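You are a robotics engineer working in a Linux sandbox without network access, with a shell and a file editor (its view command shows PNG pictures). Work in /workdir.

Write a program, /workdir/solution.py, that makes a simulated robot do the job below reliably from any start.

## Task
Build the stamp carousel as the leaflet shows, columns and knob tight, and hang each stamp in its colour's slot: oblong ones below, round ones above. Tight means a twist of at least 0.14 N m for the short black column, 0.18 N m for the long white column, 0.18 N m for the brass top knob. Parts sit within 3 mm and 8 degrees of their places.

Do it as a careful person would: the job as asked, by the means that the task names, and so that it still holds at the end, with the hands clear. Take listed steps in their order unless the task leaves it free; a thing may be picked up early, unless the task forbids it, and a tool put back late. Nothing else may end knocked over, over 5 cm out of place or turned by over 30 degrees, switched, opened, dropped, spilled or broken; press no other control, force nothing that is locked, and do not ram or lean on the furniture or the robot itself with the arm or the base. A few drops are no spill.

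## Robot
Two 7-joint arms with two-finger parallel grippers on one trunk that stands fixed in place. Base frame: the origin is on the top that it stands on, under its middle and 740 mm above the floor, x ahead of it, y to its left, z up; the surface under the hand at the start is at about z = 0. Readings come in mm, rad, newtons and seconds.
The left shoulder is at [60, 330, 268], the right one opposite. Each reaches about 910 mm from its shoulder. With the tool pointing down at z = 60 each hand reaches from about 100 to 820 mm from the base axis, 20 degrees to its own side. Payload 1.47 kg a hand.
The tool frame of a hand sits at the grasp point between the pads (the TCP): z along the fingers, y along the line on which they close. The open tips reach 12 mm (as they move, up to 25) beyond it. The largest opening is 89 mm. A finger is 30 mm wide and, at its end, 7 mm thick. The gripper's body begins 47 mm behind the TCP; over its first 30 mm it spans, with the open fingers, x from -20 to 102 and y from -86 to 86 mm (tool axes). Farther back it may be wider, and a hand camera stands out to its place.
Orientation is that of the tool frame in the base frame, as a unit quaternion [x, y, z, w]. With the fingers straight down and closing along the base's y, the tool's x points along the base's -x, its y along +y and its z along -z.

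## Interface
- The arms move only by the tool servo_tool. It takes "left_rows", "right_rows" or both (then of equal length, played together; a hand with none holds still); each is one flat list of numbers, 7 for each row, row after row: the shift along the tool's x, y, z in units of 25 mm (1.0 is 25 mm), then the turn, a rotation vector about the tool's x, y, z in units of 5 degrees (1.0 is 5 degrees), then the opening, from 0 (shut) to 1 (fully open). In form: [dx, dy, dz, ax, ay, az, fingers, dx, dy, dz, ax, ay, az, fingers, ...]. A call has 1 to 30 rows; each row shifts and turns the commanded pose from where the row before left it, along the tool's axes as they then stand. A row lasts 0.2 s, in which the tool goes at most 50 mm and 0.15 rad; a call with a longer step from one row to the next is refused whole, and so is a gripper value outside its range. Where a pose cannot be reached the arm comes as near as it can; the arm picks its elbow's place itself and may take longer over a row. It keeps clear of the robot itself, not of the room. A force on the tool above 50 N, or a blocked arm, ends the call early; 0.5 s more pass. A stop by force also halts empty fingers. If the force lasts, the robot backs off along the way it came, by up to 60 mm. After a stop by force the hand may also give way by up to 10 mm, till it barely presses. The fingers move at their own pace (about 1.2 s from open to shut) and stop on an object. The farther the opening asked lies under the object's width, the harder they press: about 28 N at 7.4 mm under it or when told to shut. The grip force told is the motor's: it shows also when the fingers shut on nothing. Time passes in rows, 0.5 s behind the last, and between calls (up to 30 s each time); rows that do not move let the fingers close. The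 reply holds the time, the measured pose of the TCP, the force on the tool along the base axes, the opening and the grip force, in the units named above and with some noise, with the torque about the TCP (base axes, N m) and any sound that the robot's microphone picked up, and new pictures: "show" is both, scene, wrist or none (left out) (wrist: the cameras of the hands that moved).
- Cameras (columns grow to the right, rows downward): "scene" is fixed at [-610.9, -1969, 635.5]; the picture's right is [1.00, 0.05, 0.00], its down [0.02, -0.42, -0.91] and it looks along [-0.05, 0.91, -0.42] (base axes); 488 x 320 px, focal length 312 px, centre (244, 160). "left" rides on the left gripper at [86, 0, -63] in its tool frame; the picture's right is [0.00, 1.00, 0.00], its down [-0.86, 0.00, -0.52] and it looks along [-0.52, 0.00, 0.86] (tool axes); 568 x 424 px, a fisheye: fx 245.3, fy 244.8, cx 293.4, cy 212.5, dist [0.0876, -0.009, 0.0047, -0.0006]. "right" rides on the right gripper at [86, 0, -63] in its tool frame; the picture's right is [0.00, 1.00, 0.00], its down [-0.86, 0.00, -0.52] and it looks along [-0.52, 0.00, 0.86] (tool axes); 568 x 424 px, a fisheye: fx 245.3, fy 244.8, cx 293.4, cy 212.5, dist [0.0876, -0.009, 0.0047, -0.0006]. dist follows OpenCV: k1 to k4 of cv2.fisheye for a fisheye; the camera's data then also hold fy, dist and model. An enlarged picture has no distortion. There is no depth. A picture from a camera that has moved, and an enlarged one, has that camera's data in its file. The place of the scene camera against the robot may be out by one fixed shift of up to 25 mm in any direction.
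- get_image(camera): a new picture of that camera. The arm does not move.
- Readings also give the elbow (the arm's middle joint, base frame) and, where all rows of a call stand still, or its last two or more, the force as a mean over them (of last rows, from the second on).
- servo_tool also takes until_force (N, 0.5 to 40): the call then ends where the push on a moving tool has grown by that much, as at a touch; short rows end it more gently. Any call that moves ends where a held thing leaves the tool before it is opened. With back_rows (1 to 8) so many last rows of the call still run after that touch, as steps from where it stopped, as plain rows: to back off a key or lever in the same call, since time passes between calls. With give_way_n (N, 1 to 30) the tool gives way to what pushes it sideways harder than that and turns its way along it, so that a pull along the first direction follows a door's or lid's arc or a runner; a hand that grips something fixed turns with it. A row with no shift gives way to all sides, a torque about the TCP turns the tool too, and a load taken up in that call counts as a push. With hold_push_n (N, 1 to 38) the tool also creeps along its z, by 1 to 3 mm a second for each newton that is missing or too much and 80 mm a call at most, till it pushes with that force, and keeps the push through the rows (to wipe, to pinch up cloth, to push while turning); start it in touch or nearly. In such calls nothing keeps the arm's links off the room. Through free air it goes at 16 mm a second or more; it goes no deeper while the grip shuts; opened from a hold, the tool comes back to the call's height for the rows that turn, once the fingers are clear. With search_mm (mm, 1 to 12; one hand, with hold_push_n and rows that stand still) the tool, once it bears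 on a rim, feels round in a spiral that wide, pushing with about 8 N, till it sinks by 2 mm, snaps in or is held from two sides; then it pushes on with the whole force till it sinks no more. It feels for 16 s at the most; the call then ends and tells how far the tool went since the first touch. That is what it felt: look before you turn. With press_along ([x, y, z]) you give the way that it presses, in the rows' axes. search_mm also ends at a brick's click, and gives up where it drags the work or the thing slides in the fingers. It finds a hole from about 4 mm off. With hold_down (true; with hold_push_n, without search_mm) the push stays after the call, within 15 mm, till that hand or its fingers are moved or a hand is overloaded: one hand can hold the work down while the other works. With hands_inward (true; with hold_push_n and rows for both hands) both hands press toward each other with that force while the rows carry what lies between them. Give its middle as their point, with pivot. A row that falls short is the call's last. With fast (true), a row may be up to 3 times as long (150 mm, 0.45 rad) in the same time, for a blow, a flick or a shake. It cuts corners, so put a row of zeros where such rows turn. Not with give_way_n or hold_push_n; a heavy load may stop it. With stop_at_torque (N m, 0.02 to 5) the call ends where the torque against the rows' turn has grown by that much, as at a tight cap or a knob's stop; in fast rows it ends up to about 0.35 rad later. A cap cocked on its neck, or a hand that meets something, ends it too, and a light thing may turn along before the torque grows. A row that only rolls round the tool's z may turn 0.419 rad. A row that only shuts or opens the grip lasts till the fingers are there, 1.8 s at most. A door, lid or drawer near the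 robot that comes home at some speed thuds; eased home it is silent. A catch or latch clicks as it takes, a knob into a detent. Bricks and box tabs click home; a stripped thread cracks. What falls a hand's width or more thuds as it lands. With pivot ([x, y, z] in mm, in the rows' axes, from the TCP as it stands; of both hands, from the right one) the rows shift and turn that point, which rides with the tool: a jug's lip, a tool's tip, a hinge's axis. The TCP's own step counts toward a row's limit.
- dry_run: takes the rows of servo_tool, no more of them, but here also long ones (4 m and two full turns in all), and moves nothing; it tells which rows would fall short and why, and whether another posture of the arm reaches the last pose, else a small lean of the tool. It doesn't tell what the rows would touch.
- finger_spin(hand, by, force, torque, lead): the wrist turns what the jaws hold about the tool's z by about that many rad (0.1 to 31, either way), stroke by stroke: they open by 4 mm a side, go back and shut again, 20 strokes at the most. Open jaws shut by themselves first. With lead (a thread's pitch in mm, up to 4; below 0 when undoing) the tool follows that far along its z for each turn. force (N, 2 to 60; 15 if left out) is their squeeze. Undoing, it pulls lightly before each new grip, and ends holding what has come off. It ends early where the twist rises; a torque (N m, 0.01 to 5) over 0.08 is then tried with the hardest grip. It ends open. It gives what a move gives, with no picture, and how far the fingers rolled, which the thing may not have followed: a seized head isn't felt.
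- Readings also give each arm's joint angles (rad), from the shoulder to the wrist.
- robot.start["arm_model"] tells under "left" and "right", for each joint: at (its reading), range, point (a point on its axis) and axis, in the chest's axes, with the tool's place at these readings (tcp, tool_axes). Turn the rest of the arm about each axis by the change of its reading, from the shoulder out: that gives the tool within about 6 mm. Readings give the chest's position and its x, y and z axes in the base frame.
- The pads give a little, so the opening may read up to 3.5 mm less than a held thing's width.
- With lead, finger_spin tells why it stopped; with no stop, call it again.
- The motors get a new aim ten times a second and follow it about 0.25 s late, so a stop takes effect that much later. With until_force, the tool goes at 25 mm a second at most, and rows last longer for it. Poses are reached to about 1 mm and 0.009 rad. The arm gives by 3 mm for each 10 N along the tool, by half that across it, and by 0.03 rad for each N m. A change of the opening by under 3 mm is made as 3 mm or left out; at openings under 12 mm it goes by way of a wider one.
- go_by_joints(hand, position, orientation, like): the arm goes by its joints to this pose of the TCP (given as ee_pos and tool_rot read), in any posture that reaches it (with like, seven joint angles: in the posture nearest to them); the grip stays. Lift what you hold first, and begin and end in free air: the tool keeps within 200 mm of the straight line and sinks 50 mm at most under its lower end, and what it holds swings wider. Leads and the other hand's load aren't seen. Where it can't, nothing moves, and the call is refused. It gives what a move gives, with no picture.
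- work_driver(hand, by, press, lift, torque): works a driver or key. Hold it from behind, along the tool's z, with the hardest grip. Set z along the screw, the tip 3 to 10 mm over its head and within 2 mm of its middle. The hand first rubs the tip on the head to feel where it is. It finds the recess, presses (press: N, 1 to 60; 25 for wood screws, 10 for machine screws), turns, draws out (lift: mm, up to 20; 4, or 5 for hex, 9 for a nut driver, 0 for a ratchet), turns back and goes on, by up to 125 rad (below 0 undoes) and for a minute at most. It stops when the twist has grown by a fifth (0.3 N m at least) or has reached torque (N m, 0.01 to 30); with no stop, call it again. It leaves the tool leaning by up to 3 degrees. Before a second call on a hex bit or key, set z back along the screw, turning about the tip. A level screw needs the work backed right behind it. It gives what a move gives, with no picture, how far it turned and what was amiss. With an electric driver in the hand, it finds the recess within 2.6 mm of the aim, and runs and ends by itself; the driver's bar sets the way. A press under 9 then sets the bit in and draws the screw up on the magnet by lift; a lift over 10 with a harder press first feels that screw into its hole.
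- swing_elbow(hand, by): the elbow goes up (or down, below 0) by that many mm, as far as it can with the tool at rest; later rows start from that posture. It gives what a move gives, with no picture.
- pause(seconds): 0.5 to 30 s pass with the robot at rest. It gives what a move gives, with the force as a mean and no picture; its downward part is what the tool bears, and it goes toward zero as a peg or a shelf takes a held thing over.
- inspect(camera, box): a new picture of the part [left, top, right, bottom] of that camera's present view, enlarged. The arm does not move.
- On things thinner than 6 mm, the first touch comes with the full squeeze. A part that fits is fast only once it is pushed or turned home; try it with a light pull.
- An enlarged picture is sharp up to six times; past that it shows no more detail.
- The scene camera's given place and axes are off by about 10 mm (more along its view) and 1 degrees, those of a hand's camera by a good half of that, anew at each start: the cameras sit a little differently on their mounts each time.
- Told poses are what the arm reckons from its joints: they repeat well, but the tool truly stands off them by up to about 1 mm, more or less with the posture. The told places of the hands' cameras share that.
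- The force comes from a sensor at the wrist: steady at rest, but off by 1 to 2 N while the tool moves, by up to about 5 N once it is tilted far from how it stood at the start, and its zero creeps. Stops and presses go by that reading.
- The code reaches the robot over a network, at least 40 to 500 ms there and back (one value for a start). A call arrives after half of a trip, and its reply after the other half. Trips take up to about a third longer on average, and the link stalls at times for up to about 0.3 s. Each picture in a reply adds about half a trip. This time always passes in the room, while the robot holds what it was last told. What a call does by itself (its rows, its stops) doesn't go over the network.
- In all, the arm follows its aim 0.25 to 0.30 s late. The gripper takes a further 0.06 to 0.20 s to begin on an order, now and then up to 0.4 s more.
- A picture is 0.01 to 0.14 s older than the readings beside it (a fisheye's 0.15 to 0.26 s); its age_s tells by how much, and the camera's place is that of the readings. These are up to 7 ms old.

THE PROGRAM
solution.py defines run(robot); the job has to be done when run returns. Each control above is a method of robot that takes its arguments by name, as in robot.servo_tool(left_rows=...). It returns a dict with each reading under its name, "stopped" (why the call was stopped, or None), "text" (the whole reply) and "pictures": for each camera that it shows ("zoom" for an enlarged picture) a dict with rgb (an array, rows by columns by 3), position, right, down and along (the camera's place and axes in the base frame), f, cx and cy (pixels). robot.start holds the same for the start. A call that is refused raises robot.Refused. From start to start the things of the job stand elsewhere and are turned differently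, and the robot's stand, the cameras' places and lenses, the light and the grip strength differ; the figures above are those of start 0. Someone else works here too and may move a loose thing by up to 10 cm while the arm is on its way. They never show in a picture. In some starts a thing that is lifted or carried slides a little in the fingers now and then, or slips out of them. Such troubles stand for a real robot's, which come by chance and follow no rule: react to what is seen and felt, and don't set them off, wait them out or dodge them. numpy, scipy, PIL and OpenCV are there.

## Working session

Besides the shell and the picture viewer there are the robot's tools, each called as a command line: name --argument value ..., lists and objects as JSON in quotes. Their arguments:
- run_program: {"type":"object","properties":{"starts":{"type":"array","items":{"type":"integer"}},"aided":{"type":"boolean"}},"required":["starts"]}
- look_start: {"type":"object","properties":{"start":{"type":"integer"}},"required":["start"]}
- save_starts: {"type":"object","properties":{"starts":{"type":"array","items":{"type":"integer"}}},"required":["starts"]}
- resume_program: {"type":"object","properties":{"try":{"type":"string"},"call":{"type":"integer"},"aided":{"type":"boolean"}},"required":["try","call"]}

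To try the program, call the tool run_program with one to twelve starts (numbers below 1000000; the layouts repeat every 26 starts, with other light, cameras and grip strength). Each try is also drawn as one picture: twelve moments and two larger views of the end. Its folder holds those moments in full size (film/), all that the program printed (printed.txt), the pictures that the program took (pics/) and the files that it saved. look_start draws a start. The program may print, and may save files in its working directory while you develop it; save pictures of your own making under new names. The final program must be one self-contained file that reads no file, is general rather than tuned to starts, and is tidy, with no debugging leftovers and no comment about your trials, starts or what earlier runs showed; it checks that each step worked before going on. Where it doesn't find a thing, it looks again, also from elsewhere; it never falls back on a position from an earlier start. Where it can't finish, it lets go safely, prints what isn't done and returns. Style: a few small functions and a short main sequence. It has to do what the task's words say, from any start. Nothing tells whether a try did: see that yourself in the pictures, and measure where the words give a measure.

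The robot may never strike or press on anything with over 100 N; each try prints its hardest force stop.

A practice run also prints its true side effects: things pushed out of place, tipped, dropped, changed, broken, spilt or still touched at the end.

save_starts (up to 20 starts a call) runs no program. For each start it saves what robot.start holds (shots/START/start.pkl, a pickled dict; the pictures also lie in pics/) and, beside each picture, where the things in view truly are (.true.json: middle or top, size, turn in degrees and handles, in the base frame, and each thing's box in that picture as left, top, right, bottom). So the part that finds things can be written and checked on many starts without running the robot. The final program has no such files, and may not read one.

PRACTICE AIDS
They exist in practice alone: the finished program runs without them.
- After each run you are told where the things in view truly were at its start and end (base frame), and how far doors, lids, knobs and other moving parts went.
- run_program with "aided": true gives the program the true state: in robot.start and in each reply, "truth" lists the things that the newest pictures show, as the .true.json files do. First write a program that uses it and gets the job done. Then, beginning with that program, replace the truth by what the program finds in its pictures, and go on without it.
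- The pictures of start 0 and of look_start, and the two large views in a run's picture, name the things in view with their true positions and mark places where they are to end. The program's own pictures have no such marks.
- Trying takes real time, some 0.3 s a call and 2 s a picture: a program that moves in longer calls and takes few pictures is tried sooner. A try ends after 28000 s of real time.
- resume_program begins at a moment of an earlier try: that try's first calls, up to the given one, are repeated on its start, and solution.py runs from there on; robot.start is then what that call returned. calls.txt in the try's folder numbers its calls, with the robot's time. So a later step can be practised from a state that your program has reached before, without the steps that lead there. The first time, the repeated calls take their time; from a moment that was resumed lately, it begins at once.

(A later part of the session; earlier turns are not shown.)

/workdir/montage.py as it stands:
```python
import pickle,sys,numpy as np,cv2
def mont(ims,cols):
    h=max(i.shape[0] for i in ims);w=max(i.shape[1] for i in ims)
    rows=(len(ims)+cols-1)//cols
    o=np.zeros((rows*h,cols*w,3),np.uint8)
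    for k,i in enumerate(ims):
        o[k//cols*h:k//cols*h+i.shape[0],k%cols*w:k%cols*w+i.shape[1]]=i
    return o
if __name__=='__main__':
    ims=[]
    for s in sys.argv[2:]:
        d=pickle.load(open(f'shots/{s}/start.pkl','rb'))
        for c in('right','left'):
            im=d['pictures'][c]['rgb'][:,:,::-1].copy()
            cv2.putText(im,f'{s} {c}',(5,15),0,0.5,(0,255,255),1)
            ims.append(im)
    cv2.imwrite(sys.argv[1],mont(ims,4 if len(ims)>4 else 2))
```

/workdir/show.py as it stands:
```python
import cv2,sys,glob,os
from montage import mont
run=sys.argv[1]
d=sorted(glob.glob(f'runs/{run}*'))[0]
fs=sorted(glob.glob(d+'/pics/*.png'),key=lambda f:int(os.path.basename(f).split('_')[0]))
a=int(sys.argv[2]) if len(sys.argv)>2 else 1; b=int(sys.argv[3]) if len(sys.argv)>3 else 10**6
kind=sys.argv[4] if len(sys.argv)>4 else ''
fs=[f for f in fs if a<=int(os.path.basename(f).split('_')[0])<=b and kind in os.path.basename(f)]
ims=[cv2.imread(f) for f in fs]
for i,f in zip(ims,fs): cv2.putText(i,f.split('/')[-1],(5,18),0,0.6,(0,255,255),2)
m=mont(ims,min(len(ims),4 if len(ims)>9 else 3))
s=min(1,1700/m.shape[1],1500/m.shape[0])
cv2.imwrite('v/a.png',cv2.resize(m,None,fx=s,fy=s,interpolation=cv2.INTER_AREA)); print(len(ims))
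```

View /workdir/start0/pics/000_scene.png

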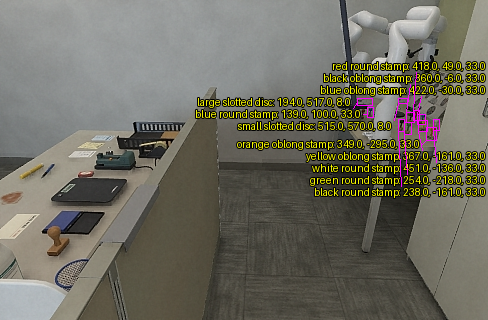

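```bash
cd /workdir && for r in 007 008 009 010 011 012 013 014 015 016; do echo $r $(ls runs/${r}_start1/pics/*.png | wc -l); done; grep -v "^ *$" runs/016_start1/log.txt | cut -c1-330 | tail -32; python3 show.py 016
```

```text
007 20
008 19
009 11
010 7
011 4
012 13
013 21
014 21
015 14
016 16
9  get_image R  pic4
10  inspect R {box: [170,100,410,340]} pic5 2.06 times; it has an f, cx and cy of its own
11 306.0 servo_tool R {n: 3,d: [0.1,0.1,-60.0],o: 36} p[392.0,114.0,234.2] F[0.2,-0.1,-0.2] T[0.02,0.03,0.0] w35.7 g0.1
12 308.8 go_by_joints R {position: [330.0,-300.0,380.0]} p[330.8,-299.8,379.7] F[0.4,-0.1,-0.3] T[0.01,0.06,0.01] w35.7 g0.1 dq0.00 j[0.11,-0.67,0.0,2.19,0.0,1.62,0.11]
13 310.0 servo_tool L {n: 1,d: [0.0,0.0,0.0],o: 60} p[329.9,379.9,380.0] F[-0.1,-0.1,-0.1] T[0.01,-0.02,0.0] w59.7 g0.1
14 312.7 go_by_joints L {position: [571.0,378.0,130.0]} p[570.8,378.4,130.0] F[0.0,0.0,0.1] T[-0.01,-0.01,0.0] w59.7 g0.2 dq0.01 j[-0.1,0.26,0.01,2.02,-0.0,0.87,1.48]
15  get_image L  pic6
16  inspect L {box: [220,130,370,280]} pic7 3.59 times; it has an f, cx and cy of its own
17 313.9 go_by_joints L {position: [571.0,378.0,75.0]} p[571.1,378.4,74.6] F[0.1,-0.4,0.0] T[0.06,0.01,0.0] w59.7 g0.0 dq0.00 j[-0.1,0.35,0.0,2.06,0.0,0.73,1.48]
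18  get_image L  pic8
19  inspect L {box: [220,150,370,300]} pic9 3.58 times; it has an f, cx and cy of its own
20 315.1 go_by_joints L {position: [571.0,438.0,65.0]} p[571.2,438.7,64.8] F[0.0,-0.1,0.0] T[0.03,-0.01,-0.01] w59.7 g0.1 dq0.03 j[-0.18,0.4,-0.03,2.02,0.02,0.72,1.35]
21  get_image L  pic10
22  inspect L {box: [220,220,370,370]} pic11 3.27 times; it has an f, cx and cy of its own
23 318.5 go_by_joints L {position: [559.2,449.0,127.6]} p[559.1,448.9,127.0] F[0.3,-0.5,0.2] T[0.07,0.04,0.02] w59.7 g0.0 dq0.04 j[-0.24,0.13,0.02,2.31,-0.23,0.43,-0.76]
24 321.7 go_by_joints L {position: [540.0,378.0,60.0]} p[540.2,377.2,59.9] F[-0.2,-0.4,0.5] T[0.04,0.01,0.03] w59.7 g0.0 dq0.01 j[-0.23,0.25,-0.0,2.59,-0.48,-0.26,-2.87]
25  get_image L  pic12
26  inspect L {box: [220,130,370,280]} pic13 3.59 times; it has an f, cx and cy of its own
27 325.2 go_by_joints L {position: [529.7,429.7,221.7]} p[529.8,430.3,222.0] F[0.4,-0.7,0.2] T[0.1,0.05,0.04] w59.7 g0.0 dq0.02 j[-0.15,-0.15,-0.02,2.33,-0.24,0.67,-0.7]
28 328.4 go_by_joints L {position: [571.0,378.0,75.0]} p[570.9,377.8,75.3] F[-0.1,-0.1,-0.2] T[0.01,-0.03,0.0] w59.7 g0.0 dq0.02 j[-0.08,0.35,-0.02,2.05,0.01,0.74,1.47]
29 330.0 servo_tool L {n: 1,d: [0.0,0.0,0.0],o: 0} p[570.7,377.8,75.3] F[-0.2,0.0,-0.2] T[0.01,-0.04,0.0] w0.0 g21.4
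30 332.4 servo_tool L {until_force: 2,n: 21,d: [0.0,0.0,60.0],o: 0} p[571.6,378.3,54.6] F[0.2,0.0,0.1] T[0.0,0.02,0.0] w0.0 g20.5 stopped in row 9 (left hand): the force on the tool changed by as much as was asked; the commanded pose now lies on the row's line, as far along as the tool got
31 333.3 servo_tool L {n: 1,d: [-0.0,-0.0,-20.0],o: 0} p[570.2,378.1,74.4] F[-0.3,0.0,-0.4] T[0.0,-0.06,-0.01] w0.0 g20.6
32 334.9 servo_tool L {n: 1,d: [0.0,0.0,0.0],o: 50} p[570.6,378.2,74.8] F[-0.3,-0.2,-0.4] T[0.02,-0.06,0.0] w49.5 g0.1
33 337.1 servo_tool L {until_force: 4,n: 2,d: [-0.2,-0.5,40.6],o: 50} p[570.4,378.3,33.6] F[-0.1,-0.3,-0.1] T[0.04,-0.02,0.01] w49.5 g0.2
34 338.6 servo_tool L {n: 1,d: [0.0,0.0,0.0],o: 0} p[570.8,378.3,34.0] F[1.0,-0.3,0.7] T[0.07,-0.07,0.0] w31.5 g28.1
35 340.0 servo_tool L {n: 4,d: [-0.1,-0.1,-100.0],o: 0} p[570.2,377.9,134.3] F[0.1,-0.1,-1.8] T[0.02,0.0,0.0] w31.5 g27.8
36  get_image L  pic14
37  inspect L {box: [220,200,370,350]} pic15 3.40 times; it has an f, cx and cy of its own
38 341.3 go_by_joints L {position: [539.4,373.9,219.1]} p[538.9,374.4,219.8] F[0.0,-0.2,-1.8] T[0.03,0.0,0.0] w31.5 g28.0 dq0.01 j[-0.06,0.05,-0.04,2.01,0.01,1.09,1.47]
REFUSED go_by_joints ['left'] {'position': [330.0, 30.0, 300.0]} [0.31, -0.5, 0.0, 2.75, 1.61, 1.21, -2.23] it found no way there; nothing moved
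# real time 31
16
```

```bash
cd /workdir && python3 show.py 014; grep -v "^ *$" runs/014_start1/log.txt | grep -v "get_image\|inspect" | cut -c1-250 | head -40
```

```text
21
1 213.4 servo_tool L {n: 1,d: [0.0,0.0,0.0],o: 50} p[318.3,112.6,115.9] F[-0.2,-0.1,-0.2] T[0.01,-0.03,0.0] w49.5 g0.0
2 214.6 servo_tool L {n: 3,d: [0.4,0.0,-80.0],o: 50} p[318.3,112.7,195.8] F[0.1,-0.1,-0.3] T[0.02,0.02,0.0] w49.5 g0.1
4 215.9 servo_tool L {n: 1,d: [0.0,0.0,0.0],o: 40} p[318.5,112.6,195.7] F[0.2,-0.3,0.0] T[0.04,0.03,0.0] w39.6 g0.0
5 218.1 go_by_joints L {position: [451.0,193.0,156.4]} p[451.4,193.4,156.2] F[0.2,-0.2,0.0] T[0.03,0.01,0.01] w39.6 g0.0 dq0.03 j[0.36,-0.09,-0.03,2.36,-0.0,0.87,-1.21]
7 219.6 servo_tool L {n: 4,d: [0.0,0.0,98.0],o: 40} p[450.4,192.8,58.1] F[0.0,-0.2,-0.2] T[0.03,0.0,0.0] w39.6 g0.1
9 221.6 servo_tool L {until_force: 8,n: 2,d: [0.0,0.0,32.0],o: 40} p[450.9,192.8,26.4] F[0.2,-0.4,0.1] T[0.06,0.04,0.01] w39.6 g0.1
11 223.1 servo_tool L {n: 1,d: [0.0,0.0,0.0],o: 0} p[450.9,192.9,26.5] F[0.0,-0.2,0.3] T[0.02,0.0,0.0] w25.5 g27.4
13 224.8 servo_tool L {n: 5,d: [0.0,0.0,-130.0],o: 0} p[450.6,193.1,156.5] F[0.2,-0.1,-0.5] T[0.01,0.01,0.0] w25.5 g28.1
15 229.0 go_by_joints L {position: [330.0,0.0,300.0]} p[330.0,-0.5,300.3] F[-1.2,1.4,-1.2] T[-0.21,-0.13,0.12] w25.5 g27.7 dq0.03 j[0.62,-0.5,0.03,2.52,0.91,0.81,1.68]
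17 230.3 servo_tool R {n: 1,d: [0.0,0.0,0.0],o: 45} p[329.7,-300.4,379.9] F[0.1,-0.1,-0.1] T[0.01,0.02,0.01] w44.7 g0.1
18 232.0 go_by_joints R {position: [330.2,-92.8,373.4]} p[330.2,-92.7,372.7] F[0.0,0.2,-0.4] T[0.02,0.01,0.01] w44.7 g0.0 dq0.01 j[0.3,-0.7,-0.0,2.44,0.79,1.24,0.08]
21 235.8 servo_tool R {until_force: 8,n: 3,d: [0.0,-0.0,70.0],o: 45} p[330.0,-43.6,323.8] F[0.1,0.0,-0.1] T[0.01,0.02,0.03] w44.7 g0.1
23 237.3 servo_tool R {n: 1,d: [0.0,0.0,0.0],o: 0} p[330.2,-43.7,324.1] F[0.0,-0.5,-0.3] T[0.26,-0.04,0.22] w26.1 g28.0
24 238.5 servo_tool L {n: 1,d: [0.0,0.0,0.0],o: 50} p[330.2,-0.4,300.3] F[-1.4,1.4,-0.7] T[-0.22,-0.15,0.15] w50.4 g0.1
25 239.5 servo_tool L {n: 2,d: [-0.0,0.0,-60.0],o: 50} p[330.1,42.6,343.0] F[-1.4,1.6,-0.4] T[-0.22,-0.15,0.15] w50.4 g0.1
29 242.8 go_by_joints L {position: [330.0,380.0,380.0]} p[329.8,380.4,379.7] F[-0.1,-0.2,-0.1] T[0.04,-0.02,0.0] w50.4 g0.1 dq0.01 j[-0.17,-0.67,-0.01,2.18,-0.0,1.62,-0.18]
30 244.7 go_by_joints R {position: [319.0,112.0,227.0]} p[318.5,111.9,226.5] F[0.0,0.0,-0.1] T[-0.01,0.01,0.01] w25.5 g28.2 dq0.04 j[1.01,0.14,0.04,1.87,-0.01,1.13,-0.0]
33 245.9 servo_tool R {n: 2,d: [0.0,0.0,32.0],o: 0} p[318.9,112.2,195.0] F[0.1,0.1,-0.2] T[-0.01,0.02,0.01] w25.5 g27.7
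35 247.8 servo_tool R {until_force: 4,n: 10,d: [0.0,0.0,18.0],o: 0} p[318.7,112.2,186.2] F[0.2,1.4,-0.1] T[0.05,0.05,0.01] w25.5 g27.2 stopped in row 6 (right hand): the force on the tool changed by as much as was asked; the commanded pose now lies o
36 265.0 servo_tool R {hold_push_n: 10,search_mm: 4,n: 3,d: [0.0,0.0,0.0],o: 0} p[319.0,113.0,186.1] F[-2.3,-10.8,12.0] T[-0.03,0.11,0.02] w25.5 g28.4 the right tool went since the first touch: [-0.1, 0.3, -0.1]
38 330.1 finger_spin R {by: 20,force: 15,torque: 0.28,lead: 1.25} p[318.8,111.5,183.2] F[0.1,-0.1,-0.1] T[0.02,0.02,0.01] w38.7 g0.2 j[0.88,0.18,0.17,1.95,-0.03,1.01,2.83] fingers rolled: 18.5 strokes: 7
39 383.6 finger_spin R {by: 20,force: 15,torque: 0.28,lead: 1.25} p[318.1,111.2,181.5] F[0.5,0.1,-0.1] T[-0.03,0.08,0.02] w38.7 g0.0 j[0.62,0.2,0.44,1.96,-0.09,1.01,0.28] fingers rolled: 6.545 strokes: 6 stopped: the twist at the wrist rose to the to
42 385.2 servo_tool R {n: 1,d: [0.0,0.0,0.0],o: 0} p[318.1,111.3,181.6] F[0.6,0.0,0.0] T[0.0,0.09,0.03] w26.1 g27.9
43 386.5 servo_tool R {n: 3,d: [0.0,0.0,0.0],o: 0,w: [0.0,0.0,2.0]} p[318.1,111.3,181.6] F[0.7,-0.2,0.3] T[-0.02,0.08,0.25] w26.1 g28.0
44 387.7 servo_tool R {n: 3,d: [0.0,0.0,0.0],o: 0,w: [0.0,0.0,2.0]} p[318.1,111.3,181.6] F[0.7,-0.4,0.1] T[0.01,0.1,0.25] w26.1 g27.5
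45 388.9 servo_tool R {n: 3,d: [0.0,0.0,0.0],o: 0,w: [0.0,0.0,2.0]} p[318.0,111.3,181.6] F[0.5,-0.4,0.2] T[-0.04,0.08,0.28] w26.1 g27.4
46 390.1 servo_tool R {n: 1,d: [0.0,0.0,0.0],o: 45} p[318.0,111.3,181.5] F[0.4,-0.1,0.0] T[0.0,0.07,0.02] w44.7 g0.0
47 391.4 servo_tool R {n: 3,d: [0.0,-0.6,-70.0],o: 45} p[318.1,111.8,252.3] F[0.6,-0.1,0.1] T[0.0,0.09,0.02] w44.7 g0.1
# real time 162
```

View /workdir/v/a.png

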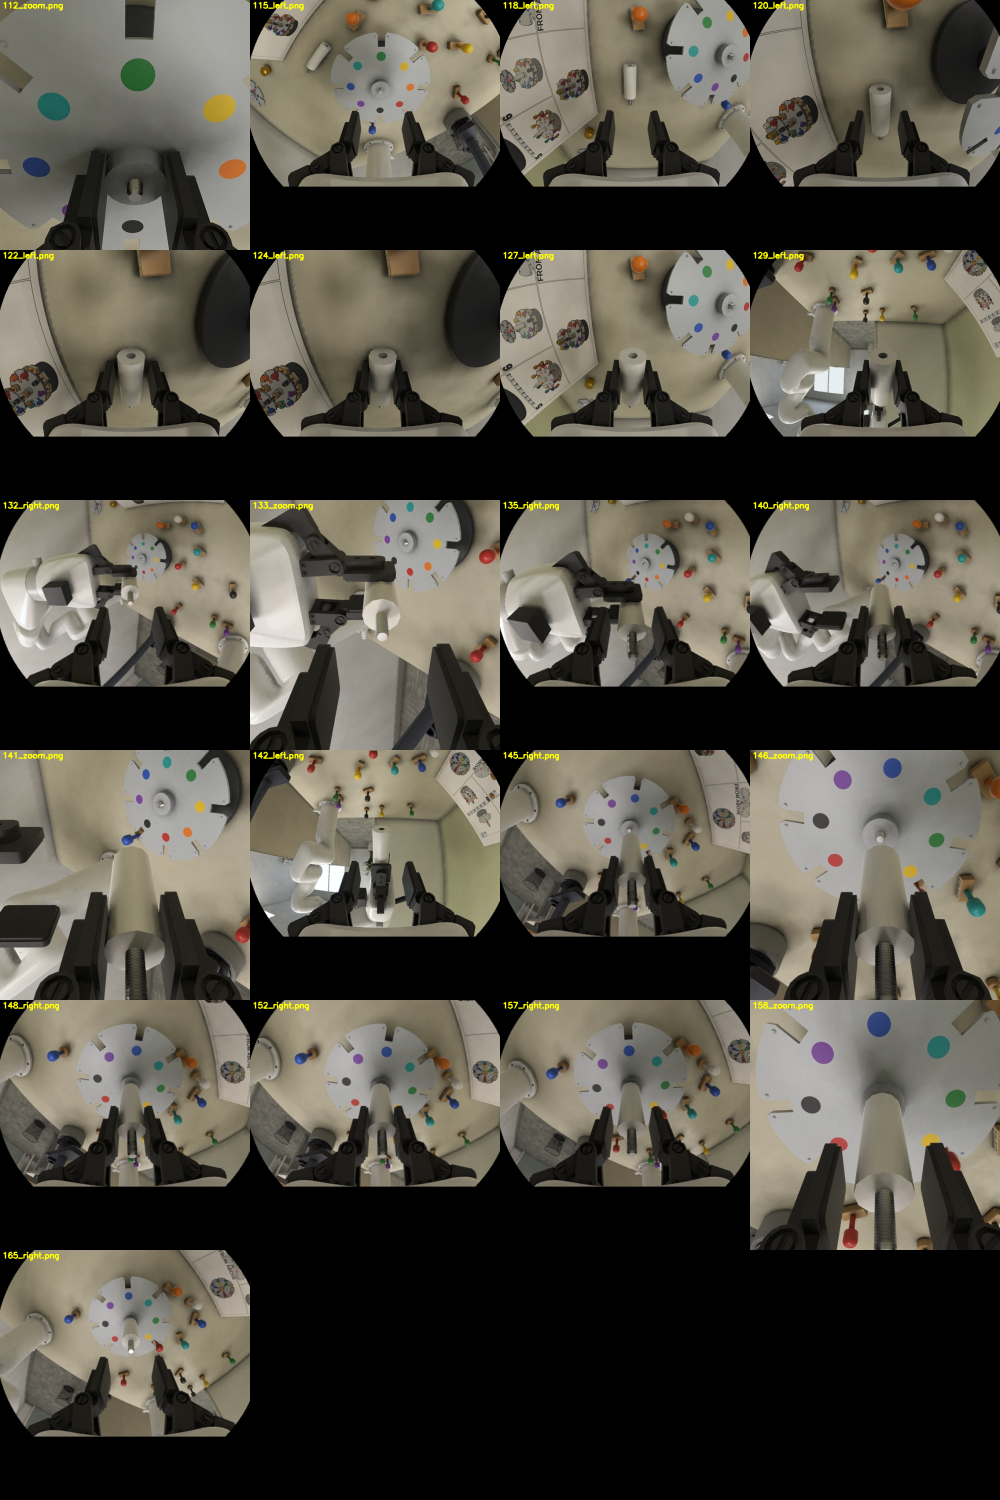

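```bash
cd /workdir && grep -v "^ *$" runs/015_start1/log.txt | grep -v "get_image\|inspect" | cut -c1-200 | sed 's/T\[[^]]*\]//' | head -24; grep -v "^ *$" runs/016_start1/log.txt | cut -c1-200 | sed 's/T\[[^]]*\]//' | head -7; python3 - <<'E'
import cv2,glob,os
from montage import mont
fs=[]
for r,ks in (('015',None),('016',range(0,5))):
    f=sorted(glob.glob(f'runs/{r}_start1/pics/*.png'),key=lambda f:int(os.path.basename(f).split('_')[0])); f=[x for x in f if '/000' not in x]
    fs+=f[-7:] if ks is None else f[:5]
ims=[cv2.resize(cv2.imread(f),(420,330)) for f in fs]
cv2.imwrite('v/b.png',mont(ims,4))
E
```

```text
1 281.9 servo_tool R {n: 1,d: [0.0,0.0,0.0],o: 42} p[317.2,115.8,204.6] F[0.2,-0.1,-0.1]  w41.7 g0.1
2 284.0 go_by_joints R {position: [370.0,-65.0,228.0]} p[370.4,-65.7,228.0] F[0.3,-0.1,-0.1]  w41.7 g0.2 dq0.09 j[0.8,-0.2,-0.09,2.25,-0.02,1.09,1.21]
4 285.7 servo_tool R {n: 5,d: [0.0,0.0,128.0],o: 42} p[369.6,-65.3,99.6] F[0.4,-0.1,-0.1]  w41.7 g0.2
7 287.8 servo_tool R {until_force: 6,n: 2,d: [0.0,0.0,32.0],o: 42} p[370.0,-64.8,68.3] F[0.2,-0.2,0.0]  w41.7 g0.1
9 289.3 servo_tool R {n: 1,d: [0.0,0.0,0.0],o: 0} p[369.8,-65.0,68.0] F[0.1,0.0,0.0]  w21.9 g27.6
12 291.3 servo_tool R {n: 6,d: [0.0,0.0,-170.0],o: 0} p[370.5,-64.9,238.0] F[0.1,-0.2,-0.6]  w21.9 g27.5
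15 293.4 go_by_joints R {position: [444.2,116.1,258.0]} p[444.6,116.8,257.7] F[0.3,-0.2,-0.3]  w21.9 g28.3 dq0.06 j[0.82,0.4,0.06,1.43,-0.03,1.31,0.84]
17 295.1 servo_tool R {n: 5,d: [-10.0,-0.0,128.0],o: 0} p[434.0,116.0,130.5] F[0.3,-0.6,-0.3]  w21.9 g28.2
20 297.5 servo_tool R {until_force: 3,n: 2,d: [-40.0,0.0,0.0],o: 0} p[394.1,114.4,129.7] F[0.4,-0.1,-0.3]  w21.9 g27.8
# real time 16
1 299.1 servo_tool R {until_force: 3,n: 3,d: [-6.0,0.0,-0.0],o: 0} p[391.4,113.7,130.2] F[1.2,-0.2,-0.4]  w21.9 g27.6 stopped in row 3 (right hand): the force on the tool changed by 
2 299.9 servo_tool R {n: 1,d: [1.0,-0.0,0.0],o: 0} p[392.1,114.4,129.9] F[0.3,0.0,-0.4]  w21.9 g27.6
3 301.7 servo_tool R {until_force: 2,n: 6,d: [-0.0,-0.0,16.0],o: 0} p[392.5,114.2,113.9] F[0.5,0.0,0.6]  w21.9 g27.8
4  get_image R  pic1
5  inspect R {box: [170,160,410,400]} pic2 1.86 times; it has an f, cx and cy of its own
6 303.3 servo_tool R {n: 1,d: [0.0,0.0,0.0],o: 36} p[392.5,114.1,114.0] F[0.4,-0.2,0.4]  w35.7 g0.1
7  get_image R  pic3
```

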